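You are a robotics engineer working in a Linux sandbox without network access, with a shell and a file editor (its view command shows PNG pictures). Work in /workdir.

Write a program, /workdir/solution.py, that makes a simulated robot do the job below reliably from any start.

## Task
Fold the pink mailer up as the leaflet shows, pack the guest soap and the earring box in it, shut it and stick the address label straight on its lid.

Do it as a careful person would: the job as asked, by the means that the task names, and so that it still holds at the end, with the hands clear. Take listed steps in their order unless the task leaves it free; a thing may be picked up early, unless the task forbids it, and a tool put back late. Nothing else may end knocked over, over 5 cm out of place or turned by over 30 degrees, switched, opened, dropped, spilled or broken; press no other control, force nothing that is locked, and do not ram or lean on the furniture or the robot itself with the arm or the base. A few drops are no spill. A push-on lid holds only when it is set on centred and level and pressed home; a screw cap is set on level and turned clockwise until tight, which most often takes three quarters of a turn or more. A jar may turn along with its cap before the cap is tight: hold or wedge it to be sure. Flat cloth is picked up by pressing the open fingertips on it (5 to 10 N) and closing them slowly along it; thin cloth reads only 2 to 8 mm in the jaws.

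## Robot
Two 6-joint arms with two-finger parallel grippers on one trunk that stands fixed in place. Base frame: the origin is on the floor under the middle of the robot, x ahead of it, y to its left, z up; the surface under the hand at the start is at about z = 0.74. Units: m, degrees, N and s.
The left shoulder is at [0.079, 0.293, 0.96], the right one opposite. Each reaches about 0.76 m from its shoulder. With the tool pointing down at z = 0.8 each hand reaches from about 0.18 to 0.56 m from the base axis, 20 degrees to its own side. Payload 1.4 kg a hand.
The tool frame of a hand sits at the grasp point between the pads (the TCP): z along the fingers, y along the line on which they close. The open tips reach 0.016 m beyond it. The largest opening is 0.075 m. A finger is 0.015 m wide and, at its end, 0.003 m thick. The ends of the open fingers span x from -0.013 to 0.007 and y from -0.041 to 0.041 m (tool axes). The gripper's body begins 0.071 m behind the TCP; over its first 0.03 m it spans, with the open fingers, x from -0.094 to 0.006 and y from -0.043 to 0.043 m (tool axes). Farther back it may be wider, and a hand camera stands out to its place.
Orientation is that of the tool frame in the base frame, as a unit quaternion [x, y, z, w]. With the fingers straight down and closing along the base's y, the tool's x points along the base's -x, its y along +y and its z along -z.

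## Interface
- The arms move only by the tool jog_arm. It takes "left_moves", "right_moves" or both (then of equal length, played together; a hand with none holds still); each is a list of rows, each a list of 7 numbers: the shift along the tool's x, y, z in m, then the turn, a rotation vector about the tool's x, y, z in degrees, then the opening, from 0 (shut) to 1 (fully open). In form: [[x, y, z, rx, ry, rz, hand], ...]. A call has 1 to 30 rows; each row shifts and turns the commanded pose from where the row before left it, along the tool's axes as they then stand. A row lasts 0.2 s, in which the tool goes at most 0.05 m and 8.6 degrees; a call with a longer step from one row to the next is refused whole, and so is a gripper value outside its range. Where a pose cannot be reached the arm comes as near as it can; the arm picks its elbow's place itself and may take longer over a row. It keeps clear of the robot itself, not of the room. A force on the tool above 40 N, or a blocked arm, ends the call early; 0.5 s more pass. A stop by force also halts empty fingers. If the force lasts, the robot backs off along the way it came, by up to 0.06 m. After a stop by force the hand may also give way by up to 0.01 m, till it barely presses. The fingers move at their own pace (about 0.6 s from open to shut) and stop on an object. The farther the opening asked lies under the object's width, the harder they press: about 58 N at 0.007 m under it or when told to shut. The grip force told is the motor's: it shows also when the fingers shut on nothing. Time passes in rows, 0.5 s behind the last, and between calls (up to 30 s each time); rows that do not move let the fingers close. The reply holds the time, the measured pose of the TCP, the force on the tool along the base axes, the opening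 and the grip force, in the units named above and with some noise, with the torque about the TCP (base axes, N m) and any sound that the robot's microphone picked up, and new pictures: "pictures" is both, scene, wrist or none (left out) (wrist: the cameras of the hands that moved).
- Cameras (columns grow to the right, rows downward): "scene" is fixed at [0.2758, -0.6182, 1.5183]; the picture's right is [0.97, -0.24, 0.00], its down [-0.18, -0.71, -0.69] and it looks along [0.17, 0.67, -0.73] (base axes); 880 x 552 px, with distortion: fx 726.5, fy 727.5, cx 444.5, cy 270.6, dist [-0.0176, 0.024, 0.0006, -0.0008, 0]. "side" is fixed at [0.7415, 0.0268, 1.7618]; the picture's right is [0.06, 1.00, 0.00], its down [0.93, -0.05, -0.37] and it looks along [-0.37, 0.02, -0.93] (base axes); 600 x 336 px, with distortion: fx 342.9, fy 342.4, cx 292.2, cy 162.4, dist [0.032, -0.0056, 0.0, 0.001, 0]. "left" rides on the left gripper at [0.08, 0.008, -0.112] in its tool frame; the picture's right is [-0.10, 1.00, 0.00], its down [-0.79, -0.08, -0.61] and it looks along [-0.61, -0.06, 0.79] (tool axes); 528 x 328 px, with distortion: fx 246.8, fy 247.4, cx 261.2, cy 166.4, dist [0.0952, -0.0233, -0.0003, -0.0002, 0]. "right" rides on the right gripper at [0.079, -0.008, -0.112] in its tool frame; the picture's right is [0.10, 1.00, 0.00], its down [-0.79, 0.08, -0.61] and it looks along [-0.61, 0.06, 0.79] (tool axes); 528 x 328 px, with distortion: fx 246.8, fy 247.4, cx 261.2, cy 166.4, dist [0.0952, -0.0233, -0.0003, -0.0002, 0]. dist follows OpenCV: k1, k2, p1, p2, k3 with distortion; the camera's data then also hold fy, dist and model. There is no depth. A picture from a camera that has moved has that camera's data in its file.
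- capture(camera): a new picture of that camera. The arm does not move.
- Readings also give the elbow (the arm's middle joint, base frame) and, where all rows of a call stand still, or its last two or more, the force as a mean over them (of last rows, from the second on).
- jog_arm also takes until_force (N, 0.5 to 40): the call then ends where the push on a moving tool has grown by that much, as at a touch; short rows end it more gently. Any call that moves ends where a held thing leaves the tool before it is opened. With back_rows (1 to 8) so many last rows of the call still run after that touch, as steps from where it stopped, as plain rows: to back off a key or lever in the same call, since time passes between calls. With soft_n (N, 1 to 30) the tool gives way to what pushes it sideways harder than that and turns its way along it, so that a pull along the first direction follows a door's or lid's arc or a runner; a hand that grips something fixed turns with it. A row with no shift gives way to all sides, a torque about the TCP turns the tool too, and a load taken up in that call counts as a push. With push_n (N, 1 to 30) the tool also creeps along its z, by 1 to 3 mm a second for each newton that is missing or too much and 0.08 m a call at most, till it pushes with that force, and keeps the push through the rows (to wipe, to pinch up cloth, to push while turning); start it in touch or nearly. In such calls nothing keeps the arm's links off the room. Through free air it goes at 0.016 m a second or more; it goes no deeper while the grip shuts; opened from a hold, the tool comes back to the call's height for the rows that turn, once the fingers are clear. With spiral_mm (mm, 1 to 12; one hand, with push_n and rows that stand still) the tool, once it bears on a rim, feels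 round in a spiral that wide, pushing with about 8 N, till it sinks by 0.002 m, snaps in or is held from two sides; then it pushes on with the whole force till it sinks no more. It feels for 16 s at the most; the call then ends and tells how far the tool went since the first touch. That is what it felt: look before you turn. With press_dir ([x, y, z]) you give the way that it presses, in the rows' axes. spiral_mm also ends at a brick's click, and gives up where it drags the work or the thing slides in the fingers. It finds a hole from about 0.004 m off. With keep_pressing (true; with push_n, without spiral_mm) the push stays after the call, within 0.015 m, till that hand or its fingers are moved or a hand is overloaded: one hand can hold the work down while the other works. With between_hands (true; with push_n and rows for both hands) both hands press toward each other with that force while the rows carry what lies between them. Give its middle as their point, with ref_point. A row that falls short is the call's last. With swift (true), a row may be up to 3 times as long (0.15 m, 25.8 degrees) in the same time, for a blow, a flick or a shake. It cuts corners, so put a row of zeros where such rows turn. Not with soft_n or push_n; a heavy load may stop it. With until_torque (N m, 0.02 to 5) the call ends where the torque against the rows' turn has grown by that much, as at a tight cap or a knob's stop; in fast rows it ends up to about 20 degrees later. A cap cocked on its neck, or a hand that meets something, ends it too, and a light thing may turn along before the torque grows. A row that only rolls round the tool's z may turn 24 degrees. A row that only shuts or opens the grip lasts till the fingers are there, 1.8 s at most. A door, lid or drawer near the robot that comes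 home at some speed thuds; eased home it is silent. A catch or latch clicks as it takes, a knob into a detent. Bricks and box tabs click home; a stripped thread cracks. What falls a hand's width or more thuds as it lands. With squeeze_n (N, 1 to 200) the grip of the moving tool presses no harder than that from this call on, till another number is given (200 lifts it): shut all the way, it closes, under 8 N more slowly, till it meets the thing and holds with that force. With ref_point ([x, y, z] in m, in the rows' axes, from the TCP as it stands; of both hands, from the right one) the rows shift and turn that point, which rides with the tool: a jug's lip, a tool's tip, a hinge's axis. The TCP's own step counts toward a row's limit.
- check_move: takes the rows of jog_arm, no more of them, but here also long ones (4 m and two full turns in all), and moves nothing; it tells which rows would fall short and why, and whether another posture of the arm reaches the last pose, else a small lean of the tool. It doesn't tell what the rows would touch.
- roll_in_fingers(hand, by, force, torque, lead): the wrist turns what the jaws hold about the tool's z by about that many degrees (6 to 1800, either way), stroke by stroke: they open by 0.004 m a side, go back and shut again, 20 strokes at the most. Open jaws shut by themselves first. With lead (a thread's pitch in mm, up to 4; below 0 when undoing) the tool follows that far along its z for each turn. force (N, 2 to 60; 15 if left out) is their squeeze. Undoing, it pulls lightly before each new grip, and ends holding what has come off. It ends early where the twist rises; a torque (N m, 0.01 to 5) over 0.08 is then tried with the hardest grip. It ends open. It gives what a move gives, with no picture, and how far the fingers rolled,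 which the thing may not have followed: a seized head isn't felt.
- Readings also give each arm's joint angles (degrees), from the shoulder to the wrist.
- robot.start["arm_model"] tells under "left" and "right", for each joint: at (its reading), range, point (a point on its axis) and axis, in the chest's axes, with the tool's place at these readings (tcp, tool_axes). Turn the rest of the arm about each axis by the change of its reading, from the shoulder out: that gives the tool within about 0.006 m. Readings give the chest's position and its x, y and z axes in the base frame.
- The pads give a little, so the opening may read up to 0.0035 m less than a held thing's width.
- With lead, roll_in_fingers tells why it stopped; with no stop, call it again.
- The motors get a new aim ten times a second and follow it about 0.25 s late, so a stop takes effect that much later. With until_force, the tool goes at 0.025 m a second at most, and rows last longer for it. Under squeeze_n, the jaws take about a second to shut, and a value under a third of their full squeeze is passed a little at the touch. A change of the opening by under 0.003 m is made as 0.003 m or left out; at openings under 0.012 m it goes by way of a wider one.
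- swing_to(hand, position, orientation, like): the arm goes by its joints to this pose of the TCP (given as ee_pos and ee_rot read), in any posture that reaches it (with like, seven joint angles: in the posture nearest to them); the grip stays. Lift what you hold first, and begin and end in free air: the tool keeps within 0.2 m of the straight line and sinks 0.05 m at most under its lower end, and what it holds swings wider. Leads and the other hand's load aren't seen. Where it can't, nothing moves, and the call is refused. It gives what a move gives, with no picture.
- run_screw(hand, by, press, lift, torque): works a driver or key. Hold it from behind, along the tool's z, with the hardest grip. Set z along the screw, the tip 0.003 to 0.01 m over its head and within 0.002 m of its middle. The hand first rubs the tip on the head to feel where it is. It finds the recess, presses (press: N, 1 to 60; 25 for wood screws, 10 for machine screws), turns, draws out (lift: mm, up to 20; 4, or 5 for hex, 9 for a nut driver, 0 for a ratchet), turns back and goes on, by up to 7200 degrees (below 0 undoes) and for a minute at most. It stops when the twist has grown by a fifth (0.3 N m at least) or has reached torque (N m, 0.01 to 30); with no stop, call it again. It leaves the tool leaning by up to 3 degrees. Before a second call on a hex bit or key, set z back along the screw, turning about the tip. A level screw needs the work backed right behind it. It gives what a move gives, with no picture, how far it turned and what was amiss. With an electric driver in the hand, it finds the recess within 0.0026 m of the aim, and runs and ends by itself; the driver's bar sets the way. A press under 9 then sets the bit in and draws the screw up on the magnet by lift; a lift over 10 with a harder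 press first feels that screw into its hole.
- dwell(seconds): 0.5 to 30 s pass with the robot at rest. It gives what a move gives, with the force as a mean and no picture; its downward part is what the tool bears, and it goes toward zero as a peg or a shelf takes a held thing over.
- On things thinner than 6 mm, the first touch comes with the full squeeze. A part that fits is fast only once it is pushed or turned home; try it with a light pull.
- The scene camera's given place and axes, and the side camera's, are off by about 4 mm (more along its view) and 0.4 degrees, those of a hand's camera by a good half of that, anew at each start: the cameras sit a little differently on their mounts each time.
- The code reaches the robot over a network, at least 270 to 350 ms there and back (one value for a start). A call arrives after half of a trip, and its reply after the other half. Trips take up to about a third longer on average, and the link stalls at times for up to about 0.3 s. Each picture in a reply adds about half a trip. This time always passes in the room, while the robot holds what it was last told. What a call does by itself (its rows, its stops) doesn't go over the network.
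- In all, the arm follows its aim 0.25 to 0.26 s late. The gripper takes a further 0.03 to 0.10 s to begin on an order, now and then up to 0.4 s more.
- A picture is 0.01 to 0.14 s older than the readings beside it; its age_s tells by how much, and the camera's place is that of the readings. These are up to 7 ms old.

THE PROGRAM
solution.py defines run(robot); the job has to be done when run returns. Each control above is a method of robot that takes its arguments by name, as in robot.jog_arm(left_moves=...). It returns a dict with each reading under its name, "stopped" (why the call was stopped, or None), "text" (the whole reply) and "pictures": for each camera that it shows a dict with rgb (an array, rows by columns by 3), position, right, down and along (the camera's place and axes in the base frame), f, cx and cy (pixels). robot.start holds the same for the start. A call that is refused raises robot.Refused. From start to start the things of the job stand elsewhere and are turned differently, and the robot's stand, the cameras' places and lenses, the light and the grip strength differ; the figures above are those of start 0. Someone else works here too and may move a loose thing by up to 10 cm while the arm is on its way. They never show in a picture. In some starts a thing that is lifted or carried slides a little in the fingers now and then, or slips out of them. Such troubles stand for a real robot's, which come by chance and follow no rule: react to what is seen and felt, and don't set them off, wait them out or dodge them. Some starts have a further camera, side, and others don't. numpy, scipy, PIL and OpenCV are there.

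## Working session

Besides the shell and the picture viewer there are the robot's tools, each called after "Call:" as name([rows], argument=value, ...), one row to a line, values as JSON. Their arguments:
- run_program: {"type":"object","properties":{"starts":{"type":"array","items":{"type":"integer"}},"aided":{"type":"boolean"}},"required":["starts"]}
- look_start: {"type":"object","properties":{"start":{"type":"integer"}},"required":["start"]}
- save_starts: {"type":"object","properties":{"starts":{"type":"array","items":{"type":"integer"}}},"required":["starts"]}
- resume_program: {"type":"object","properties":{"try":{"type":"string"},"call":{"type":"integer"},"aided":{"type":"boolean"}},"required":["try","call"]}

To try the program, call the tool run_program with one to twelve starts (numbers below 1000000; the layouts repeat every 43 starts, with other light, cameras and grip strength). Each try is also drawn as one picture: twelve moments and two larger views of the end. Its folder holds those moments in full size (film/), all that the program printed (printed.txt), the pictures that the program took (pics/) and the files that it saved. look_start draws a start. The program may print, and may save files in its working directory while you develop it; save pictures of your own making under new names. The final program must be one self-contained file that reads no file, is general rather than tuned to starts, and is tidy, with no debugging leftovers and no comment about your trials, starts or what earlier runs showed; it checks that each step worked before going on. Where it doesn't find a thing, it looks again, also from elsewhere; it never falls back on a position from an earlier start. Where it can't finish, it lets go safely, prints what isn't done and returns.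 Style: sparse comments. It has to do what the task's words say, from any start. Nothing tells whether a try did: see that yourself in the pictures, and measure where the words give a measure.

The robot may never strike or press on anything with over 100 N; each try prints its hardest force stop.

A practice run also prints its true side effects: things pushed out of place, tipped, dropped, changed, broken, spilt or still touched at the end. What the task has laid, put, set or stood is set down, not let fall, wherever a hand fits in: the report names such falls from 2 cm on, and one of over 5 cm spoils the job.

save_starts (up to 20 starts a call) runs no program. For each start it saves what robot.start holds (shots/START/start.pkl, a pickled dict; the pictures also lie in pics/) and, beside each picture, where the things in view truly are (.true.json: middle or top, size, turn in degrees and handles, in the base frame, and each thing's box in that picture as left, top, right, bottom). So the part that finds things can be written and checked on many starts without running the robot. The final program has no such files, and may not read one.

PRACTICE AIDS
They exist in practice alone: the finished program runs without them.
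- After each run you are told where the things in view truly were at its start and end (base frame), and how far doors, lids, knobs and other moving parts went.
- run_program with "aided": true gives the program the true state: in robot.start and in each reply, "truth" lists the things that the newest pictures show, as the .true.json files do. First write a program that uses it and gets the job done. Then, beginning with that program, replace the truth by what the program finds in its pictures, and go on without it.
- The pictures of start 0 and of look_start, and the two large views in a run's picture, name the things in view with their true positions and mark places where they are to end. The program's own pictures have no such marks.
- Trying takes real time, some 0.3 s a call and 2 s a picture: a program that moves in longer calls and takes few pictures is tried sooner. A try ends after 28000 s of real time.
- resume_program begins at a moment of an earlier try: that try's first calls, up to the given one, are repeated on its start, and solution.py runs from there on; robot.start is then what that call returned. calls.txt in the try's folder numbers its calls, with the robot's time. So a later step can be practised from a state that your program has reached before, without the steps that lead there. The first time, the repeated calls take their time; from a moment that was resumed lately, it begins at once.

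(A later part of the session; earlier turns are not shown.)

```bash
cd /workdir && sed -n 1,460p dev/job.py
```

```text
from core import *

FEEDER, LID = 75.0, 64.0
PACK_LEAN = 32
# Width between the jaws, length, and place (X) in the mailer.
THINGS = {"guest soap": (45, 70, -33), "earring box": (50, 50, 31)}


def dotted(*corners):
    return panel_rim(list(corners), 15, 0)[:, 0]


LABEL_PLACE = pose(20 * X)
BOX_RIM = dotted(*rectangle(95, 53))

# For each part of the work: where the blank or a low part of a hand comes, the least x that leaves
# the hands room before the robot's base, and the mailer's turn.
CREASING = np.r_[OUTLINE[::3, 0], dotted((135, -120), (280, -110), (297, -20), (285, 40), (205, 115), (135, 128))], 345, 0
ROLLING = dotted((135, -160), (262, -160), (262, -15), (245, 25), (222, 54), (135, 54)), 390, 0
CLOSING = dotted((93, -52), (240, 30), (235, 70), (200, 88), (93, 88)), 395, -5


def flat_rim(angles):
    T = panel_poses(angles)
    return OUTLINE[[T[name][2, 2] > 0.9999 for name in OWNER]]


class Stroke:
    """Rows for one hand, laid out in the mailer's frame as the path of one fingertip."""

    def __init__(self, rig, hand, R, side=(0, 0, 0), gap=0.0, frame=None):
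        self.rig, self.hand, self.frame = rig, hand, frame
        self.finger = np.sign(np.round(R[:, 1] @ side, 3))
        self.p, self.R, self.gap, self.force = None, R, gap, np.zeros(3)
        self.path, self.gaps, self.forces = [], [], []
        self.floor, self.moment = 0.0, np.zeros(3)

    @property
    def M(self):
        return self.rig.M if self.frame is None else self.frame

    def tip(self, R, gap):
        return vec(np.clip(-1 - 30 * R[2, 0], -5, 4.5), self.finger * gap / 2, 16)

    def pose(self, p, R, gap):
        return placed(self.M, p + self.floor * Z, R, self.tip(R, gap))

    def add(self, rows):
        self.path += rows
        self.gaps += [self.gap] * len(rows)
        self.forces += [self.force] * len(rows)
        return self

    def arrive(self, p, height=90, step=25.0):
        gap, self.gap, self.p = self.gap, self.rig.gap[self.hand], np.asarray(p, float)
        self.add(self.rig.rise(self.hand, TABLE + height, step))
        self.gap = gap
        start = self.path[-1] if self.path else None
        return self.add(self.rig.cross(self.hand, self.pose(p, self.R, gap), TABLE + height, step, start))

    def to(self, p=None, R=None, gap=None, force=(0, 0, 0), step=12.0, rows=1, moment=(0, 0, 0)):
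        p = self.p if p is None else np.asarray(p, float)
        R, gap = self.R if R is None else R, self.gap if gap is None else gap
        p0, R0, gap0, force0, moment0, turn = self.p, self.R, self.gap, self.force, self.moment, rotvec(R @ self.R.T)
        sizes = np.linalg.norm(p - p0) / step, np.linalg.norm(turn) / 7, abs(gap - gap0) / 20, rows
        arm = self.rig.arms[self.hand]
        bend = arm.joints_for(self.pose(p, R, gap)) - arm.joints_for(self.pose(p0, R0, gap0))
        count = int(np.ceil(max(*sizes, abs(bend[:4]).max() / max(4, step / 3)) - 1e-6))
        for s in np.arange(1, count + 1) / count:
            self.p, self.R = p0 + s * (p - p0), rot(s * turn) @ R0
            self.gap, self.force = gap0 + s * (gap - gap0), force0 + s * (force - force0)
            self.moment, axes = moment0 + s * (moment - moment0), self.M[:3, :3]
            T = self.rig.command(self.hand, self.pose(self.p, self.R, self.gap),
                                 axes @ self.force, self.tip(self.R, self.gap), axes @ self.moment)
            self.add(self.rig.line(self.hand, [T], 45, 8.4, self.path[-1] if self.path else None))
        return self

    def reached(self):
        return at(inv(self.M) @ self.rig.tool(self.hand), self.tip(self.R, self.gap)) - self.floor * Z

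    def touched(self, height):
        """Takes heights from here on from the surface that the fingertip presses on."""
        error = self.reached()[2] - height
        self.floor, self.p = self.floor + error, self.p - error * Z

    def stay(self):
        """Goes on from where the fingertip now is."""
        self.p = self.reached() * (1, 1, 0) + self.p * Z

    def rebase(self, turned=False):
        self.R = self.M[:3, :3].T @ self.rig.tool(self.hand)[:3, :3] if turned else self.R
        self.p = self.reached()
        return self

    def by(self, d, **how):
        return self.to(self.p + d, **how)

    def wait(self, rows):
        return self.to(force=self.force, rows=rows, moment=self.moment)


class Crease:
    """A crease of the flat blank, and the upright plane in which its flap is folded."""

    def __init__(self, origin, inward, length):
        self.origin, self.inward, self.length = vec(*origin, 0), inward, length

    def point(self, u, z):
        return self.origin + u * self.inward + z * Z

    def along(self, angle):
        return Z * sin(angle) - self.inward * cos(angle)

    def arc(self, angle, radius):
        return self.origin + Z * CARD / 2 + radius * self.along(angle)

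    def tilted(self, R, tilt):
        return rot(np.cross(self.inward, Z) * tilt) @ R


def upright(body, lean):
    return facing(leaning((body, lean)), body)


def label_tab(R):
    """Where on the label's free edge a hand with these axes pinches it: at the corner toward its own bulk."""
    return vec(-32 * np.sign(R[0, 2] + 0.8 * R[0, 0]), -22, 0) + 3 * unit(R[:, 2] * (1, 1, 0))


def label_way(R, height):
    """The fingertips at the label's edge, drawn back from it, and lifted clear."""
    p, back = label_tab(R) + (height - 10 * R[2, 2]) * Z, -unit(R[:, 2] * (1, 1, 0))
    return p, p + 32 * back, p + 45 * back + 40 * Z, p + 45 * Z


class Job(Rig):
    def __init__(self, robot):
        super().__init__(robot)
        self.calibration = Calibration(self.arms)
        self.angles = {}
        self.M = None

    def find_blank(self):
        view = self.view("scene")
        grid = table_grid((430, 0), 400, 8, CARD)
        _, M = match_blank(view, grid, range(0, 360, 6))
        T, _, _ = view.fit(inv(view.T) @ M, OUTLINE, (12, 7, 4, 3), [30] * 3 + [2] * 3)
        M = view.T @ T
        ray = M[:3, 3] - view.T[:3, 3]
        self.M = flat_pose(*(M[:3, 3] + ray * (TABLE - M[2, 3]) / ray[2] / 2)[:2], yaw_of(M))
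        self.calibration.new_place(self.M, (7, 7, 0.6))

    def sight(self, hand, rough=False):
        """Adds a hand's picture of the flat parts of the blank to the calibration."""
        view = self.view(hand)
        given = view.T
        if self.width(hand) > OPEN - 1:
            self.calibration.add_fingers(hand, view, self.reading(hand))
        view.T, M, rim = self.camera(hand, view), self.M, flat_rim(self.angles)
        if rough:
            grid = table_grid(M[:2, 3], 330, 5, CARD)
            _, M = match_blank(view, grid, yaw_of(M) + np.arange(-12, 13, 3))
        reaches = (22, 14, 8, 5, 3, 3) if rough else (12, 7, 4, 3)
        T, info, good = view.fit(inv(view.T) @ M, rim, reaches, [25] * 3 + [5] * 3)
        if good.sum() > 40:
            self.calibration.add(hand, self.joints(hand), given, T, info)

    def calibrate(self):
        centre = flat_pose(np.clip(self.M[0, 3], 380, 500), np.clip(self.M[1, 3], -70, 70), -90)
        for k, (p, lean, body) in enumerate((
                ((170, -40, 170), [], (-0.8, 0.6)),
                ((175, 40, 110), [(-X, 15)], (-1, -0.4)),
                ((120, -110, 110), [(-X, 30)], (0, 1)),
                ((175, -20, 100), [(Y, 30)], (-1, 0.1)))):
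            paths = {}
            for h, s in SIDE.items():
                flip = vec(s, 1, 1)
                R = facing(leaning(*lean) * flip, vec(*body, 0) * flip)
                paths[h] = self.cross(h, self.eased(h, placed(centre, p * flip, R)), TABLE + 100)
            self.play(paths, rest=1, pictures="wrist")
            for h in HANDS:
                self.sight(h, rough=k == 0)
            self.M = self.calibration.solve()

    def locate(self):
        pass

    def run(self, *strokes, **options):
        paths = {s.hand: s.path for s in strokes}
        gaps = {s.hand: [self.gap[s.hand]] + s.gaps for s in strokes}
        for s in strokes:
            s.path, s.gaps, s.forces = [], [], []
        return self.play(paths, gaps, **options)

    def here(self, hand):
        """A stroke that begins where the hand is."""
        T = inv(self.M) @ self.tool(hand)
        stroke = Stroke(self, hand, T[:3, :3], gap=self.gap[hand])
        stroke.p = stroke.reached()
        return stroke

    def pin(self, hand, p, force=9, height=100, lean=25, tilt=8, heading=0, above=14):
        """Shut fingers, leaning away from the other hand, that press on the card."""
        inward = -SIDE[hand] * X
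        R = facing(leaning((inward, lean), (Y, tilt)), inward * cos(heading) + Y * sin(heading))
        p = vec(*p, CARD)[:3]
        high = pose(Z * above) @ placed(self.M, p, R)
        R = self.M[:3, :3].T @ self.eased(hand, high)[:3, :3]
        stroke = Stroke(self, hand, R).arrive(p + (above - CARD) * Z, height)
        return stroke.to(p, step=6).to(force=-Z * force, rows=2)

    def aside(self, hand, height=120):
        s, square = SIDE[hand], inv(self.M) @ flat_pose(*self.M[:2, 3], -90)
        T = self.eased(hand, placed(self.M @ square, (s * 210, -40, 140), upright(unit((-s, 1, 0)), 10)))
        return Stroke(self, hand, self.M[:3, :3].T @ T[:3, :3], gap=OPEN).arrive(at(square, (s * 210, -40, 140)), height)

    def clear(self):
        holding = {hand: self.width(hand) + 22 for hand in HANDS if self.gap[hand] < self.width(hand) - 1.5}
        if holding:
            self.play({}, holding, rest=2)
        strokes = [self.aside(hand) for hand in HANDS]
        self.run(*(stroke.wait(1) for stroke in strokes), pictures="wrist")
        for hand in HANDS:
            drift = offset(inv(self.aim[hand]) @ self.reading(hand))
            if np.linalg.norm(drift[:3]) > 9 or np.linalg.norm(drift[3:]) > 3:
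                self.aim[hand] = self.reading(hand)
                self.adrift.add(hand)
        self.settle()
        self.locate()

    def stance(self, hand, crease, body, lean, *keys):
        """Tool axes for work on a crease: leaning along it no more than it takes to reach the keys (u, z, tilt)."""
        for lean in range(lean, 40, 3):
            R = upright(body, lean)
            if self.reaches(hand, *(placed(self.M, crease.point(u, z), crease.tilted(R, tilt)) for u, z, tilt in keys)):
                return R
        raise Unreachable("a flap is out of reach")

    def catch(self, hand, crease, R, pin, push=6):
        """Sets one fingertip on the table and lets it slide up against a flat flap's cut edge."""
        length = crease.length
        stroke = Stroke(self, hand, crease.tilted(R, 4), -crease.inward, OPEN)
        stroke.arrive(crease.point(-length - 6, 10), 70).to(crease.point(-length - 6, -2), force=-7 * Z, step=5)
        self.run(stroke.wait(1))
        stroke.touched(0)
        stroke.to(crease.point(-length, 0), force=push * crease.inward - 7 * Z, rows=2)
        stroke.to(force=push * crease.inward - Z, rows=5)
        self.brace(pin, stroke)
        return stroke

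    def brace(self, pin, stroke, share=0.6):
        """Lets the pinning hand lean against the stroke's push, row by row."""
        for force in stroke.forces[len(pin.path):]:
            pin.to(force=pin.force * Z - share * force * (1, 1, 0), rows=1, step=200)

    def carry(self, stroke, pin, crease, R, keys):
        """Takes a flap through the keys: angle, radius less its length, tilt, opening, thrust along it, push across it."""
        for angle, short, tilt, gap, thrust, push in keys:
            force = push * crease.along(angle + 90) - thrust * crease.along(angle)
            stroke.to(crease.arc(angle, crease.length - short) - Z, crease.tilted(R, tilt), gap, force, step=18)
        self.brace(pin, stroke)

    def let_up(self, stroke, pin, crease, start=155):
        for angle in range(start, 60, -20):
            stroke.to(crease.arc(angle, crease.length - 8), step=20)
        stroke.to(crease.arc(70, crease.length + 25), step=20)
        self.brace(pin, stroke)
        self.run(stroke, pin, pictures="wrist")

    def fold_back_ear(self, hand, thrust=10):
        s = SIDE[hand]
        crease = Crease((s * 90, 76), -s * X, 49)
        R = self.stance(hand, crease, Y, 3, (30, 50, 0), (60, 5, 20))
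        pin = self.pin(OTHER[hand], (-s * 46, 82), 20, lean=30)
        self.run(pin, self.aside(hand), pictures="wrist")
        self.locate()
        pin.stay()
        if self.angles.get(hand + " back ear", 0) < 12:
            stroke = self.catch(hand, crease, R, pin)
            self.carry(stroke, pin, crease, R, [(angle, 0, 4, OPEN, share * thrust, 1)
                                                for angle, share in ((8, 0.8), (20, 1), (35, 1), (50, 0.8))])
            self.carry(stroke, pin, crease, R, ((68, 0, 6, 55, 5, 2), (88, 4, 12, 35, 3, 2)))
        else:
            stroke = Stroke(self, hand, crease.tilted(R, 20), -crease.inward, 35).arrive(crease.point(-58, 4), 70)
            self.carry(stroke, pin, crease, R, [(angle, short, 20, 35, 0, 1) for angle, short in ((4, 4), (20, 7), (45, 10), (68, 10), (88, 10))])
        self.run(stroke, pin, pictures="wrist")
        self.carry(stroke, pin, crease, R, [(angle, 10, 20, 25, 0, push) for angle, push in ((108, 2), (130, 3), (150, 3), (171, 7))])
        self.run(stroke, pin, pictures="wrist")
        self.let_up(stroke, pin, crease)

    def crease_back(self, hand):
        """Bends the back wall up once, so that the base rocks off the table when that wall is pressed down."""
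        stroke, lean = self.take_back_ear(hand, 0, (34, 31), 0)
        self.haul(stroke, self.work)
        turn = 62 - lean
        self.turn_back(stroke, turn)
        self.run(stroke, pictures="wrist")
        self.turn_back(stroke, -0.55 * turn, 3)
        self.run(stroke.to(gap=36).wait(1).by(vec(0, -15, 55), step=25), pictures="wrist")

    def scoop(self, hand, crease, R, u, z, tilt=29):
        """Slides one open finger down past a raised edge at (u, z) and in under it."""
        slope = sin(tilt) / cos(tilt)
        stroke = Stroke(self, hand, crease.tilted(R, tilt), -crease.inward, OPEN)
        stroke.arrive(crease.point(u - 12 - 10 * slope, z + 10), 125)
        stroke.to(crease.point(u - 9 + (z - 8) * slope, 8), step=15)
        return stroke.to(crease.point(u + 3 + (z - 8) * slope, 8))

    def fold_front(self, hand):
        """Gets a finger under the front wall while the base is rocked up, then folds the wall right over."""
        s = SIDE[hand]
        crease, R = Crease((s * 40, -51.5), Y, 60.5), upright(-s * X, 26)
        on_base = lambda: self.pin(OTHER[hand], (-s * 30, 21), 22, 50, lean=33, tilt=-4, heading=35, above=26)
        raised = self.angles["front"] > 25
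        pin = on_base() if raised else self.pin(OTHER[hand], (-s * 25, 84), 12, lean=32, tilt=-4, heading=30, above=28)
        self.run(pin, self.aside(hand), pictures="wrist")
        self.locate()
        pin.stay()
        _, y, z = at(self.rocked(not raised) @ self.in_panel("front"), (0, -112, 0))
        stroke = self.scoop(hand, crease, R, y + 51.5, min(z, 60))
        self.run(stroke, pictures="wrist")
        if not raised:
            pin = on_base()
            self.run(pin, pictures="wrist")
            self.locate()
            pin.stay()
        self.carry(stroke, pin, crease, R, (
            (34, 16, 28, OPEN, 0, 4), (56, 14, 28, 65, 0, 5), (76, 14, 24, 50, 0, 6),
            (94, 13, 21, 38, 0, 6), (112, 13, 21, 30, 0, 6)))
        self.run(stroke, pin, pictures="wrist")
        self.locate()
        if self.angles["front"] < 75:
            raise Trouble("the front wall did not come up")
        pin.stay()
        self.carry(stroke, pin, crease, R, [(angle, 10, 21, 25, 0, push) for angle, push in ((134, 7), (148, 10), (158, 18))])
        self.run(stroke.wait(1), pin, pictures="wrist")
        self.press_front(stroke, pin, crease)
        self.let_up(stroke, pin, crease, 135)

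    def press_front(self, stroke, pin, crease):
        """The pinning hand helps to press the front wall flat, so that it springs back to about upright."""
        s, home = SIDE[pin.hand], pin.p
        pin.to(rows=2).by(Z * 42, step=21).to((s * 38, -7, 43), step=20).to((s * 38, -7, 24), force=-4 * Z)
        self.run(pin, stroke.to(force=-20 * Z, rows=2))
        pin.to((s * 38, -6, 10), force=-21 * Z, rows=4).wait(1)
        stroke.to(crease.arc(173, 52), force=-21 * Z, rows=4).wait(1)
        self.run(pin, stroke, pictures="wrist")
        pin.to((s * 38, -7, 43), step=14).to(home + Z * 42, step=20).to(home + 8 * Z, step=18).to(home, force=-20 * Z, rows=3)
        self.run(pin, stroke.to(crease.arc(160, 51), force=-16 * Z, rows=2))

    def rocked(self, pinned=True):
        """The base's pose while the back wall is pinned flat."""
        return about(vec(0, 51.5, CARD / 2), -X * self.angles["back"] * pinned)

    def crease_side(self, hand):
        """Gets a finger under the end of a side flap while the base is rocked up, and bends the flap up."""
        s = SIDE[hand]
        self.run(self.pin(OTHER[hand], (-s * 30, 84), 14, 110, lean=18, tilt=-3, heading=10, above=30), self.aside(hand), pictures="wrist")
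        self.locate()
        base, flap = self.rocked(), Crease((s * 93.3, -30), -s * X, 128)
        _, y, z = at(base, flap.origin)
        crease = Crease((s * 93.3, y), -s * X, 128)
        R = self.stance(hand, crease, Y, 3, (-130, 8, 29))
        stroke = self.scoop(hand, crease, R, -128, z + 128 * sin(self.angles[hand + " wall"]))
        for angle, radius in ((2, 112), (14, 110), (28, 110), (42, 110), (55, 110), (67, 110), (78, 110)):
            stroke.to(at(base, flap.arc(angle, radius)), force=1.5 * flap.along(angle + 90), step=22)
        self.run(stroke, pictures="wrist")
        self.run(stroke.to(at(base, flap.arc(56, 116)), step=25).to(at(base, flap.arc(46, 160)), step=22), pictures="wrist")

    def fold_front_ear(self, hand):
        s = SIDE[hand]
        self.run(self.pin(OTHER[hand], (-s * 48, 20), 20, lean=27, above=22), self.aside(hand), pictures="wrist")
        self.locate()
        lean = max(0.0, 58 * cos(self.angles.get("front", 88)))
        key = lambda x, y, z, tilt, gap: ((s * x, y, z), rot(X * tilt) @ upright(-s * X, 28), gap)
        way = [key(126, -82 - lean, 16, 12, 0), key(134, -56, 16, 18, 0), key(130, -36, 17, 18, 0),
               key(118, -22, 22, 14, 42 + lean), key(97, -16, 26, 6, 42 + lean / 2), key(75, -22, 28, 0, 35),
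               key(62, -34, 28, 0, 22)]
        stroke = Stroke(self, hand, way[0][1], Y).arrive(way[0][0])
        for k in way[1:]:
            stroke.to(*k)
        self.run(stroke.to(*key(58, -48, 28, 0, 4)).wait(1), pictures="wrist")
        for p, R, gap in way[:2:-1]:
            stroke.to(p, R, gap + 3, step=18)
        self.run(stroke.by(Z * 65, step=30), pictures="wrist")

    def take_back_ear(self, hand, angle, spot, lean):
        """Pinches a back ear at a spot (along the wall, off the wall) while the back wall stands at that angle."""
        p = at(panel_poses({"back": angle})["back"], (SIDE[hand] * 88.5, 51.5 + spot[0], spot[1]))
        while lean < 20 and not self.reaches(hand, placed(self.M, p + 40 * Z, upright(Y, lean))):
            lean += 2
        stroke = Stroke(self, hand, upright(Y, lean), gap=36).arrive(p, 115)
        self.run(stroke.to(gap=0).wait(1), squeeze_n=200, pictures="wrist")
        return stroke, lean

    def astray(self, goal, shift, turn):
        d = inv(self.M) @ goal
        return np.linalg.norm(d[:2, 3]) > shift or abs(yaw_of(d)) > turn

    def haul(self, stroke, goal, force=2):
        """Slides the mailer to the goal by what the stroke's fingers hold."""
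        for _ in range(2):
            if self.astray(goal, 10, 3):
                T, p, R = inv(self.M) @ goal, stroke.p, stroke.R
                self.run(stroke.to(at(T, p), T[:3, :3] @ R, force=-force * Z, step=14).wait(1), pictures="wrist")
                self.M, stroke.p, stroke.R = goal, p, R
                self.locate()
                stroke.rebase(True)

    def square(self):
        hand = "right" if self.angles["right back ear"] > 70 else "left"
        stroke, _ = self.take_back_ear(hand, self.angles["back"], (34, 31), 0)
        self.haul(stroke, self.work)
        self.run(stroke.to(gap=36).wait(1).by(vec(0, -10, 55), step=25))

    def turn_back(self, stroke, by, steps=10, force=3):
        T = about(vec(0, 51.5, CARD / 2), X * by / steps)
        for _ in range(steps):
            stroke.to(at(T, stroke.p), T[:3, :3] @ stroke.R, force=-force * Z)

    def trim_back(self, stroke):
        """Leaves the lid leaning back a little, so that its wings stay clear of the side flaps."""
        for _ in range(4):
            lack = 87 - self.angles["back"] - max(self.angles["lid"], 0) / 2
            if abs(lack) < 1.7:
                return
            self.turn_back(stroke, np.clip(1.2 * lack, -8, 15), 2, 14)
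            self.run(stroke.wait(1), pictures="wrist")
            self.locate()

    def raise_back(self, hand):
        """Turns the back wall up by its ears, hand over hand; this hand ends holding it down."""
        first, lean = self.take_back_ear(OTHER[hand], 0, (34, 31), 0)
        self.haul(first, self.work)
        angle = 56 - lean
        self.turn_back(first, angle)
        self.run(first, pictures="wrist")
        self.locate()
        second, _ = self.take_back_ear(hand, angle, (38, 27), 4)
        self.run(first.to(gap=36).wait(1).by(vec(0, -12, 50), step=25), pictures="wrist")
        self.turn_back(second, 91 - angle)
        self.run(second.to(force=-14 * Z, rows=2), self.aside(OTHER[hand]), pictures="wrist")
        self.locate()
        if self.angles["back"] < 84:
            self.turn_back(second, min(20, 93 - self.angles["back"]))
            self.run(second.to(force=-16 * Z, rows=2), pictures="wrist")
            self.locate()
        self.haul(second.rebase(), self.place_for(*ROLLING), 7)
        self.run(second.rebase().to(force=-16 * Z, rows=2).wait(1), pictures="wrist")
        self.locate()
        return second

    def roll_side(self, hand):
        """Scoops a side flap up and turns its inner wall over the ears, down into the box."""
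        s = SIDE[hand]
        crease, R = Crease((s * 93.3, 18), -s * X, 61), upright(Y, 48)
        low, self.clicks = max(self.angles[hand + " wall"] - 9, 4), 0
        stroke = Stroke(self, hand, crease.tilted(R, 42), crease.inward).arrive(crease.arc(low, 146), 125)
        self.run(stroke.to(crease.arc(low, 112)), pictures="wrist")
        for angle, radius, gap in ((25, 110, 0), (40, 110, 0), (54, 108, 10), (68, 103, 30), (82, 98, 50), (94, 95, 62)):
```

```bash
cd /workdir && sed -n 460,903p dev/job.py
```

```text
        for angle, radius, gap in ((25, 110, 0), (40, 110, 0), (54, 108, 10), (68, 103, 30), (82, 98, 50), (94, 95, 62)):
            if angle > low:
                stroke.to(crease.arc(angle, radius), gap=gap, step=16)
        self.run(stroke.to(crease.point(24, 92), gap=70).to(crease.point(40, 78), crease.tilted(R, 40), 70), pictures="wrist")
        for u, z, tilt, gap in ((50, 57, 24, 63), (49, 36, 10, 56), (40, 25, 2, 46), (29, 22, 0, 35)):
            stroke.to(crease.point(u, z), crease.tilted(R, tilt), gap)
        self.run(stroke, pictures="wrist", squeeze_n=200)
        self.run(stroke.to(crease.point(21, 21) - 4 * Y, upright(Y, 44), 25, rows=2).wait(1), pictures="wrist")
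        stroke.p, stroke.finger = stroke.p + s * X * stroke.gap / 2, 0
        return stroke

    def shut_on_side(self, stroke, squeeze, force=4):
        stroke.gap = 0
        stroke.to(stroke.p * (0, 1, 1) + SIDE[stroke.hand] * 90 * X).wait(2)
        self.run(stroke.to(force=-force * Z, rows=2).wait(2), squeeze_n=squeeze, pictures="wrist")
        return self.clicked()

    def clicked(self):
        return self.clicks > 0

    def stroke_side(self, stroke, squeeze, roll):
        """Strokes down with a light pinch, which draws the inner wall along till its tab clicks home."""
        s = SIDE[stroke.hand]
        self.run(stroke.to(rows=2).wait(2), squeeze_n=squeeze)
        R = rot(-s * roll * Y) @ stroke.R
        for force in (1.1 * squeeze, 1.1 * squeeze + 5):
            stroke.by(-5 * Z, R=R, force=-force * Z, moment=-s * Y * 0.04 * squeeze * (roll > 0), rows=4)
            self.run(stroke.wait(1), pictures="wrist")
        stroke.rebase(True).R = rot(s * roll * Y) @ stroke.R
        self.run(stroke.to(force=-10 * Z, rows=2).wait(2), squeeze_n=200, pictures="wrist")
        return self.clicked()

    def open_on_side(self, stroke, height):
        stroke.to(rows=1).to(gap=21).wait(2).to((SIDE[stroke.hand] * 87, 14, height), upright(Y, 44), step=8)
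        self.run(stroke.wait(1), pictures="wrist")

    def lock_side(self, stroke):
        """Pinches the two walls of a side together, in several ways, till the tab clicks into its slot."""
        if self.shut_on_side(stroke, 200, 10) or self.stroke_side(stroke, 10, 0):
            return True
        for squeeze, roll in ((14, 7), (10, 0)):
            self.open_on_side(stroke, 32)
            self.shut_on_side(stroke, squeeze)
            if self.stroke_side(stroke, squeeze, roll):
                return True
        return False

    def let_go(self, stroke, gap=30):
        stroke.to(rows=1).to(gap=gap).wait(1)
        self.run(stroke.by(vec(0, -16, 75), step=25), pictures="wrist")

    def build_walls(self):
        hold = self.raise_back("right")
        self.trim_back(hold)
        left = self.roll_side("left")
        self.locate()
        if self.angles["left wall"] < 78:
            raise Trouble("a side wall did not come up")
        self.turn_back(hold, max(1, 91 - self.angles["back"]), 2, 16)
        self.run(hold.wait(1), pictures="wrist")
        locked = self.lock_side(left)
        self.let_go(hold)
        self.locate()
        right = self.roll_side("right")
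        self.lock_side(right)
        if not locked:
            self.clicks = 0
            self.open_on_side(left, 21)
            self.lock_side(left)
        self.let_go(left, 24)
        self.run(self.aside("left"), pictures="wrist")
        self.locate()
        self.haul(right.rebase(True), self.place_for(*CLOSING))
        self.let_go(right, 24)

    def in_panel(self, name):
        return panel_poses(self.angles)[name]

    def lid_axes(self, hand, lean):
        """Tool axes that close across the standing lid, with the fingers leaning in from the hand's side."""
        s = SIDE[hand]
        return self.in_panel("lid")[:3, :3] @ facing(vec(-s * sin(lean), -cos(lean), 0), vec(-s, 1, 0))

    def hold_lid(self, hand):
        s, F = SIDE[hand], self.in_panel("lid")
        way = [(at(F, (s * x, y, 1.5)), self.lid_axes(hand, lean), 44)
               for x, y, lean in ((152, 200, 48), (108, 168, 52), (64, 154, 68))]
        stroke = Stroke(self, hand, way[0][1], gap=44).arrive(way[0][0], 140)
        stroke.to(*way[1], step=20).to(*way[2], step=20)
        self.run(stroke.to(gap=0).wait(1), squeeze_n=200, pictures="wrist")
        return stroke, [(None, None, 40), *way[1::-1]]

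    def fold_over(self, hand, holder, hinge, out, lean, push):
        """One finger sweeps a flap of the standing lid round its crease, then the two pinch it flat."""
        F = self.in_panel("lid")
        along = lambda angle: F[:3, :3] @ (out * cos(angle) + Z * sin(angle))

        def key(angle, radius, gap):
            R = rot(X * np.interp(angle, (-12, 70), (18, 0))) @ self.lid_axes(hand, np.interp(angle, (75, 140), (50, lean)))
            return at(F, (*hinge, CARD / 2)) + radius * along(angle), R, gap

        p, R, _ = key(-24, 76, 0)
        stroke = Stroke(self, hand, R, F[:3, 2]).arrive(p, 110).to(*key(-36, 44, 0), step=18)
        for angle, gap, share in ((-12, 0, 0.2), (8, 18, 0.6), (30, 34, 0.9), (55, 48, 1), (80, 56, 1), (103, 56, 1), (125, 48, 0.8)):
            stroke.to(*key(angle, 36, gap), force=share * push * along(angle + 90))
        self.brace(holder, stroke, 1)
        self.run(stroke, holder, pictures="wrist")
        stroke.to(*key(150, 35, 24), force=-0.4 * push * along(0))
        self.brace(holder, stroke, 1)
        stroke.gap = 0
        self.run(stroke.to(*key(175, 34, 0), rows=2).wait(2), holder.to(rows=2), squeeze_n=200, pictures="wrist")
        return stroke, [key(*k) for k in ((140, 34, 32), (105, 36, 46), (70, 42, 52), (28, 82, 52))]

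    def leave(self, stroke, way):
        for key in way:
            stroke.to(*key, step=18)
        self.run(stroke, pictures="wrist")

    def fold_lid_flaps(self):
        holder, way_out = self.hold_lid("left")
        self.locate()
        self.leave(*self.fold_over("right", holder, (30, 212.1), Y, 55, 5))
        self.run(self.aside("right", 200), pictures="wrist")
        self.locate()
        right, right_out = self.fold_over("right", holder, (82.1, 148), X, 70, 3)
        self.leave(holder, way_out)
        self.locate()
        self.leave(*self.fold_over("left", right, (-82.1, 148), -X, 70, 3))
        self.leave(right, right_out)

    def shut_lid(self, hand):
        """One hand squeezes the tuck flap toward the lid and steers it in; the other presses the lid home."""
        s, R = SIDE[hand], upright(-SIDE[hand] * X, 25)
        fold = lambda lid, tuck: panel_poses({"back": 90, "lid": lid, "tuck": tuck})

        def grip(lid, tuck):
            T = fold(lid, tuck)
            front = at(T["tuck"], (s * 42, 241, 0))
            d = at(T["lid"], (s * 42, 180, 0)) - front
            return front, rot(X * max(0, np.degrees(np.arctan2(d[2], d[1])))) @ R, np.linalg.norm(d)

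        lid, tuck = self.angles["lid"] + self.angles["back"] - 90, self.angles["tuck"]
        stroke = Stroke(self, hand, R, -Y, 60).arrive(grip(lid, tuck)[0] + 20 * Z, 190)
        for angle in np.linspace(lid, max(lid, 42), 6):
            stroke.to(grip(angle, tuck + 5)[0])
        self.run(stroke, pictures="wrist")
        for key in ((44, 100), (43, 118), (44, 134), (54, 134), (64, 134), (72, 132)):
            stroke.to(*grip(*key), step=8)
            self.run(stroke, pictures="wrist", squeeze_n=15)
        self.locate()
        spot = lambda lid: at(fold(lid, 90)["lid"], (-s * 48, 172, 0))
        press = self.pin(OTHER[hand], spot(74), 4, 130, lean=33, tilt=-5)
        self.run(press, pictures="wrist")
        self.run(stroke.to(gap=stroke.gap + 6).by(-70 * stroke.R[:, 2], step=15), pictures="wrist")
        self.run(press.to(spot(82), force=-6 * Z, rows=2).to(spot(90), force=-22 * Z, rows=4).wait(1), pictures="wrist")
        self.run(press.to(rows=2).by(50 * Z, step=15), pictures="wrist")

    def grips(self, name, leans, skews=(0,)):
        """Frames on a thing (the jaws close along X) and leans with which the left hand reaches it."""
        width, length, _ = THINGS[name]
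        others = [P[:3, 3] for other, P in self.things.items() if other != name]
        for skew, lean in itertools.product(skews, leans):
            frames = [self.things[name] @ pose(R=rot(Z * (turn + skew))) for turn in range(0, 360, 90 if width == length else 180)]
            crowding = lambda F: sum(max(0, 50 - np.linalg.norm(at(F, (x, 4, 0)) - p)) for p in others for x in (-42, 42))
            for F in sorted(frames, key=lambda F: abs(wrap(yaw_of(F) + 120)) + 8 * crowding(F)):
                if self.reaches("left", *(placed(F, (0, 4, z), upright(Y, lean)) for z in (6, 60)), room=10):
                    yield F, lean

    def take(self, name, leans, skews=(0,)):
        """Picks a thing up a little. Returns the stroke and the hand's lean."""
        stroke = None
        for _ in range(4):
            F, lean = next(self.grips(name, leans, skews), (None, None))
            if F is None:
                raise Unreachable(f"the {name} is out of reach")
            stroke = Stroke(self, "left", upright(Y, lean), gap=OPEN, frame=F).arrive((0, 4, 42), 42 if stroke else 100)
            self.run(stroke.wait(1), pictures="wrist")
            before = self.things[name]
            self.spot(name)
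            if np.linalg.norm((inv(before) @ self.things[name])[:2, 3]) < 8:
                break
        stroke.frame = self.things[name] @ inv(before) @ F
        self.run(stroke.to((0, 4, 30)).to((0, 4, 6)).wait(1), pictures="wrist")
        stroke.gap = 0
        self.run(stroke.wait(6), squeeze_n=16)
        self.check_hold(name, self.run(stroke.by(Z * 30).wait(1), pictures="wrist"))
        return stroke, lean

    def check_hold(self, name, kept):
        if not kept or abs(self.width("left") - THINGS[name][0] - 2) > 8:
            raise Trouble(f"the {name} is not in the fingers")

    def put(self, name, stroke, height):
        self.check_hold(name, self.run(stroke.to((0, 4, height + 16), step=14).to((0, 4, height + 6), force=-2 * Z, step=5).wait(1)))
        self.run(stroke.to(gap=self.width("left") + 10, rows=1).wait(2), squeeze_n=200, pictures="wrist")
        self.things[name] = stroke.M

    def in_the_way(self, P, way):
        shapes = [np.array(panel[3], np.float32) for panel in PANELS.values()]
        points = [tuple(at(inv(M), P[:3, 3])[:2]) for M in way]
        return max(cv2.pointPolygonTest(shape, p, True) for shape in shapes for p in points) > -62

    def park(self, name, way):
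        """Sets a thing down where the blank will not touch it and where it can be taken for packing."""
        others = [P[:3, 3] for other, P in self.things.items() if other != name]
        spots = [flat_pose(x, y, 0) for y in (330, 365, 400, 435, 470) for x in (390, 440, 490, 540)]
        spot = min(spots, key=lambda P: 100 * self.in_the_way(P, way) + sum(max(0, 105 - np.linalg.norm(P[:3, 3] - p)) for p in others))
        stroke, lean = self.take(name, (10, 20, 0, 30, 40, 50), (0, 15, -15, 30, -30))
        for F in (spot @ pose(R=rot(Z * yaw)) for yaw in (-110, -90, -135, -70, -160, -45)):
            if self.reaches("left", *(placed(F, (0, 4, z), upright(Y, a)) for z in (6, 60) for a in (lean, PACK_LEAN)), room=10):
                break
        else:
            F = stroke.M
        stroke = Stroke(self, "left", stroke.R, frame=F).arrive((0, 4, 36), 36)
        self.put(name, stroke, 0)
        self.run(stroke.by(Z * 45, step=23))

    def pack(self, name):
        if not any(self.grips(name, [PACK_LEAN])):
            self.park(name, [self.M])
        stroke, _ = self.take(name, [PACK_LEAN])
        x = THINGS[name][2]
        stroke = Stroke(self, "left", stroke.R, frame=self.M @ pose((x, 2, 0))).arrive((-195 - x, 0, 38), 36)
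        self.check_hold(name, self.run(stroke.by(Z * 44, step=22), pictures="wrist"))
        self.locate()
        stroke.frame = self.M @ pose((x, 2, 0))
        self.check_hold(name, self.run(stroke.to((0, -10, 82), step=35).to((0, 4, 76)).wait(1), pictures="wrist"))
        self.put(name, stroke, CARD)
        self.run(stroke.to((0, -6, 80), step=20).by(vec(0, -45, 25), step=26), pictures="wrist")

    def intrusion(self, P):
        """How deep points lie in the feeder or the leaflet."""
        F, L = at(inv(self.feeder), P), at(inv(self.leaflet), P)
        feeder = np.minimum(60 - abs(F[..., 0]), 68 - abs(F[..., 1] - 41))
        return np.maximum(feeder, np.minimum(200 - abs(L[..., 0]), L[..., 1]))

    def place_for(self, zone, least, turn):
        """The place within both arms' reach, near the middle, at which the zone stays clear."""
        places = [flat_pose(x, y, turn - 90) for x in range(least, 441, 5) for y in range(-40, 131, 10) if x + 0.8 * y < 505]
        remote = lambda x, y: np.hypot(x - 402, y - 10) / 7 + 0.6 * max(0, 388 - x)
        return min(places, key=lambda M: remote(*M[:2, 3]) + max(0, self.intrusion(at(M, zone)).max() + 12))

    def way_to(self, goal, cell=20, notch=7.5):
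        """Poses of the flat blank from here to the goal, on which it brushes against as little as possible."""
        steps = np.arange(-8, 10), np.arange(-17, 15), np.arange(0, 360, notch)
        x, y, yaw = goal[0, 3] + cell * steps[0], goal[1, 3] + cell * steps[1], yaw_of(goal) + steps[2]
        turned = np.array([OUTLINE[::5, 0] @ rot(Z * a).T for a in yaw])
        toll = np.full((len(x), len(y), len(yaw)), 1e6)
        for i, j in itertools.product(range(1, len(x) - 1), range(1, len(y) - 1)):
            P = turned + (x[i], y[j], TABLE)
            depth = np.maximum(self.intrusion(P), 80 - P[..., 0]).max(1)
            remote = max(0, np.hypot(x[i] - 60, abs(y[j]) + 212) - 575) + max(0, min(goal[0, 3], self.M[0, 3]) - 20 - x[i])
            toll[i, j] = np.maximum(depth + 20, 0) ** 2 / 300 + remote / 15
        length = np.linalg.norm(np.indices((3, 3, 3)) - 1, axis=0)
        cost = np.full(toll.shape, 1e9)
        cost[8, 17, 0] = 0
        for _ in range(60):
            cost = np.minimum(cost, grey_erosion(cost, structure=-length, mode="wrap") + toll)
        node = (np.clip(abs(x - self.M[0, 3]).argmin(), 1, len(x) - 2), np.clip(abs(y - self.M[1, 3]).argmin(), 1, len(y) - 2),
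                int(np.round((yaw_of(self.M) - yaw_of(goal)) / notch)))
        track = [node]
        while cost[node[0], node[1], node[2] % len(yaw)] > 0:
            near = cost[node[0] - 1:node[0] + 2, node[1] - 1:node[1] + 2].take(node[2] + np.arange(-1, 2), 2, mode="wrap") + length
            near[1, 1, 1] = np.inf
            node = tuple(np.add(node, np.unravel_index(near.argmin(), near.shape)) - 1)
            track.append(node)
        track = np.array([(x[i], y[j], yaw_of(goal) + k * notch) for i, j, k in track])
        track[0] = *self.M[:2, 3], track[0, 2] + wrap(yaw_of(self.M) - track[0, 2])
        for _ in range(3):
            track[1:-1] = (track[:-2] + track[1:-1] + track[2:]) / 3
        return [flat_pose(*node) for node in track]

    def slide(self, way, span, height, force=7):
        """Two fingertips press on the blank and take it through the places in way."""
        moves = [inv(self.M) @ M for M in way]
        across = self.M[:3, :3].T @ rot(-Z * yaw_of(moves[-1]) / 2) @ -Y
        strokes = []
        for hand, s in SIDE.items():
            p = s * span * across + height * Z
            tips = [at(M, p) for M in (self.M, *way)]
            far = max(tips, key=lambda t: np.linalg.norm((t - self.arms[hand].points[0])[:2]))
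            R = self.M[:3, :3].T @ self.eased(hand, placed(np.eye(4), far + Z * 30, upright(s * Y, 63 - 0.45 * span)))[:3, :3]
            strokes.append(Stroke(self, hand, R).arrive(p + Z * 12, 90 + height / 2).to(p - Z * 3, force=-3 * Z, step=6).wait(1))
        self.run(*strokes)
        for stroke in strokes:
            stroke.touched(height)
            p = stroke.p * (1, 1, 0) + Z * height
            for T in moves:
                lead = 0.5 * force * unit((at(T, p) - stroke.p) * (1, 1, 0) + 1e-6)
                stroke.to(at(T, p), force=lead - force * Z, step=15)
        self.run(*strokes)
        for _ in range(2):
            lags = [(stroke.p - stroke.reached()) * (1, 1, 0) for stroke in strokes]
            if max(map(np.linalg.norm, lags)) > 6:
                self.run(*(stroke.to(force=stroke.force + np.clip(0.3 * lag, -3, 3), rows=2)
                           for stroke, lag in zip(strokes, lags)))
        for stroke in strokes:
            stroke.to(stroke.reached() * (1, 1, 0) + Z * height, force=-force * Z, rows=2).to(rows=2).by(Z * 30, step=15)
        self.run(*strokes)
        self.M = way[-1]

    def bring_blank(self):
        way = self.way_to(self.work)
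        for name in THINGS:
            if self.in_the_way(self.things[name], way[1:] + [self.work]):
                self.park(name, way)
                self.clear()
        turns = np.cumsum([0] + [wrap(yaw_of(b) - yaw_of(a)) for a, b in zip(way, way[1:])])
        share = abs(turns[-1]) / max(1, np.ceil(abs(turns[-1]) / 66))
        count = len(way) if share == abs(turns[-1]) else np.argmax(abs(turns) > share)
        self.slide(way[1:count] or [self.work], 88, CARD)

    def bring_box(self, goal):
        turn, shift = np.clip(wrap(yaw_of(goal) - yaw_of(self.M)), -60, 60), goal[:3, 3] - self.M[:3, 3]
        count = int(max(abs(turn) / 5, np.linalg.norm(shift) / 12, 2))
        self.slide([pose(self.M[:3, 3] + s * shift, rot(Z * s * turn) @ self.M[:3, :3])
                    for s in np.arange(1, count + 1) / count], 60, LID)

    def survey(self):
        """Looks over the table with both hands' cameras for the things, the label and the leaflet."""
        views = []
        for x, lean in ((310, 0), (380, 27)):
            paths = {h: self.cross(h, self.eased(h, placed(flat_pose(x, -s * 250, -90), (0, 0, 230), upright(Y, lean))), TABLE + 140)
                     for h, s in SIDE.items()}
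            self.play(paths, rest=1, pictures="both")
            views += [self.look(h) for h in HANDS]
        grid = table_grid((760, 0), 330, 6, 0)
        seen = sum(evidence(view, "paper", grid) * (evidence(view, "card", grid) < 0) for view in views)
        _, M = match(np.clip(seen, -1, 1) * (grid[..., 0] > 540), grid, [rectangle(200, 40)], range(-105, -74, 3), 30)
        self.leaflet = M @ pose(-40 * Y)
        return views

    def until(self, done, step, *args, tries=3):
        """Repeats a step till it is seen to have worked."""
        why = "it did not take"
        for _ in range(tries):
            if done():
                return
            try:
                step(*args)
            except Trouble as trouble:
                why = self.note(trouble)
            self.clear()
        if not done():
            raise Trouble(f"{step.__name__.replace('_', ' ')} failed: {why}")

    def bent(self, name, angle):
        return lambda: self.angles[name] > angle

    def keep_square(self, shift=25, turn=7):
        if self.astray(self.work, shift, turn):
            self.until(lambda: not self.astray(self.work, shift, turn), self.square, tries=2)

    def arrange(self):
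        self.work = self.place_for(*CREASING)
        ready = lambda: not self.astray(self.work, 28, 10) and not any(self.in_the_way(P, [self.work]) for P in self.things.values())
        self.until(ready, self.bring_blank, tries=7)

    def make_creases(self):
        for hand in HANDS[::-1]:
            self.until(self.bent(hand + " back ear", 70), self.fold_back_ear, hand, tries=4)
            self.keep_square(35, 12)
        self.until(self.bent("back", 13), self.crease_back, "right")
        self.until(self.bent("front", 83.5), self.fold_front, "left", tries=4)
        self.keep_square()
        for hand in HANDS:
            self.until(self.bent(hand + " front ear", 70), self.fold_front_ear, hand)
        self.keep_square()
        for hand in HANDS:
            self.until(self.bent(hand + " wall", 15), self.crease_side, hand)

    def label_plan(self):
        """Tool axes that reach the label's free edge, and a place for the mailer where they reach its lid."""
        grips = itertools.product((15, 22, 30, 38, 46, 54), range(-60, 61, 15), (1, -1))
        places = list(itertools.product((410, 450, 490), (0, -45, 45), range(-75, 76, 15), (23, 31)))
        places.sort(key=lambda p: p[0] + abs(p[1]) + 2 * abs(p[2] + 5) + 20 * p[3])
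        for pitch, turn, side in sorted(grips, key=lambda g: g[0] + 0.4 * abs(g[1])):
            grip = lambda pitch: rot(-X * pitch) @ rot(Z * turn) @ facing(Y, side * X)
            if not self.reaches("right", *(placed(self.feeder, p, grip(pitch)) for p in label_way(grip(pitch), FEEDER)), room=8):
                continue
            for x, y, yaw, slope in places:
                M = flat_pose(x, y, yaw - 90)
                poses = [placed(M @ LABEL_PLACE, p, grip(slope)) for p in label_way(grip(slope), LID)]
                if self.intrusion(at(M, BOX_RIM)).max() < -25 and self.reaches("right", *poses, room=20) \
                        and self.label_pin(M @ LABEL_PLACE, poses)[0] > 36:
                    return grip(pitch), grip(slope), M
        raise Unreachable("the label is out of reach")

    def label_pin(self, F, others):
        """The room, place and axes with which the left hand best holds the label down beside the right one."""
        best = (-np.inf, None, None)
        for x, heading, lean in itertools.product((-28, 0, 28), (-65, -35), (30, 40)):
            p, R = vec(x, 22, LID), F[:3, :3].T @ facing(leaning((-Y, lean), (X, -5)), rot(Z * heading) @ X)
            poses = [placed(F, p + z * Z, R) for z in (0, 45)]
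            if self.reaches("left", *poses):
                room = min(self.apart(poses[0], T) for T in others[:3])
                best = max(best, (min(room, self.apart(poses[1], others[0])), p, R), key=lambda b: b[0])
                if best[0] > 44:
                    break
        return best

    def away(self, hand):
        T = inv(self.M) @ self.eased(hand, placed(flat_pose(350, -SIDE[hand] * 340, -90), Z * 170, upright(unit((-SIDE[hand], 0.6, 0)), 15)))
        return Stroke(self, hand, T[:3, :3], gap=OPEN).arrive(at(T, TIP), 130)

    def take_label(self, R):
        """Pinches a corner of the label and lifts it off the feeder."""
        high = self.feeder[:3, :3].T @ self.eased("right", placed(self.feeder, (0, -10, 140), upright(Y, 10)))[:3, :3]
        self.run(Stroke(self, "right", high, gap=OPEN, frame=self.feeder).arrive((0, -10, 140), 130).wait(1), self.away("left"), pictures="wrist")
        self.spot_label()
        p, before, _, above = label_way(R, FEEDER)
        stroke = Stroke(self, "right", R, gap=24, frame=self.feeder).arrive(before, 140)
        self.run(stroke.wait(1), pictures="wrist")
        self.run(stroke.to(p, step=8))
        self.run(stroke.to(p + 0.6 * (p - stroke.reached())).wait(1), pictures="wrist")
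        stroke.gap = 0
        self.run(stroke.wait(4), squeeze_n=200, pictures="wrist")
        self.run(stroke.by(28 * Z).wait(1), pictures="wrist")
        self.run(stroke.to(above + 10 * Z), pictures="both")

    def lay_label(self, R):
        F = self.M @ LABEL_PLACE
        p, back, clear, above = label_way(R, LID)
        stroke = Stroke(self, "right", R, frame=F).arrive(above + 10 * Z, 150)
        self.run(stroke.wait(1), pictures="both")
        self.run(stroke.to(p + 22 * Z).wait(1), pictures="wrist")
        self.run(stroke.to(p + 7 * Z, step=5).wait(1), pictures="wrist")
        _, spot, axes = self.label_pin(F, [placed(F, q, R) for q in (p, back, clear)])
        pin = Stroke(self, "left", axes, frame=F).arrive(spot + 40 * Z, 120)
        self.run(pin, pictures="wrist")
        self.run(pin.to(spot + 8 * Z).to(spot, force=-7 * Z, rows=3).wait(1), pictures="wrist")
        self.run(stroke.to(gap=9).by(3 * Z).wait(1), pictures="wrist")
        self.run(stroke.to(back + 10 * Z, step=6), pictures="wrist")
        self.run(stroke.to(clear, step=20), pin.wait(2).to(rows=1).by(Z * 45, step=15), pictures="wrist")
        self.run(self.away("left"))

    def smooth_label(self):
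        dabs = [at(LABEL_PLACE, (x, y, LID)) for x, y in ((-30, 22), (0, 22), (30, 22), (30, 0), (30, -22), (0, -22), (-30, -22), (-30, 0), (0, 0))]
        far = max(at(self.M, dabs), key=lambda p: np.linalg.norm(p - self.arms["left"].points[0]))
        R = self.M[:3, :3].T @ self.eased("left", placed(np.eye(4), far + (8, 0, 40), upright(unit((1, -1, 0)), 10)))[:3, :3]
        pin = Stroke(self, "left", R).arrive(dabs[0] + 12 * Z, 110)
        for p in dabs:
            pin.to(p + 10 * Z, step=30).to(p, force=-7 * Z, rows=2).wait(1).to(p + 10 * Z, rows=1)
        self.run(pin.by(40 * Z, step=20), pictures="wrist")
```

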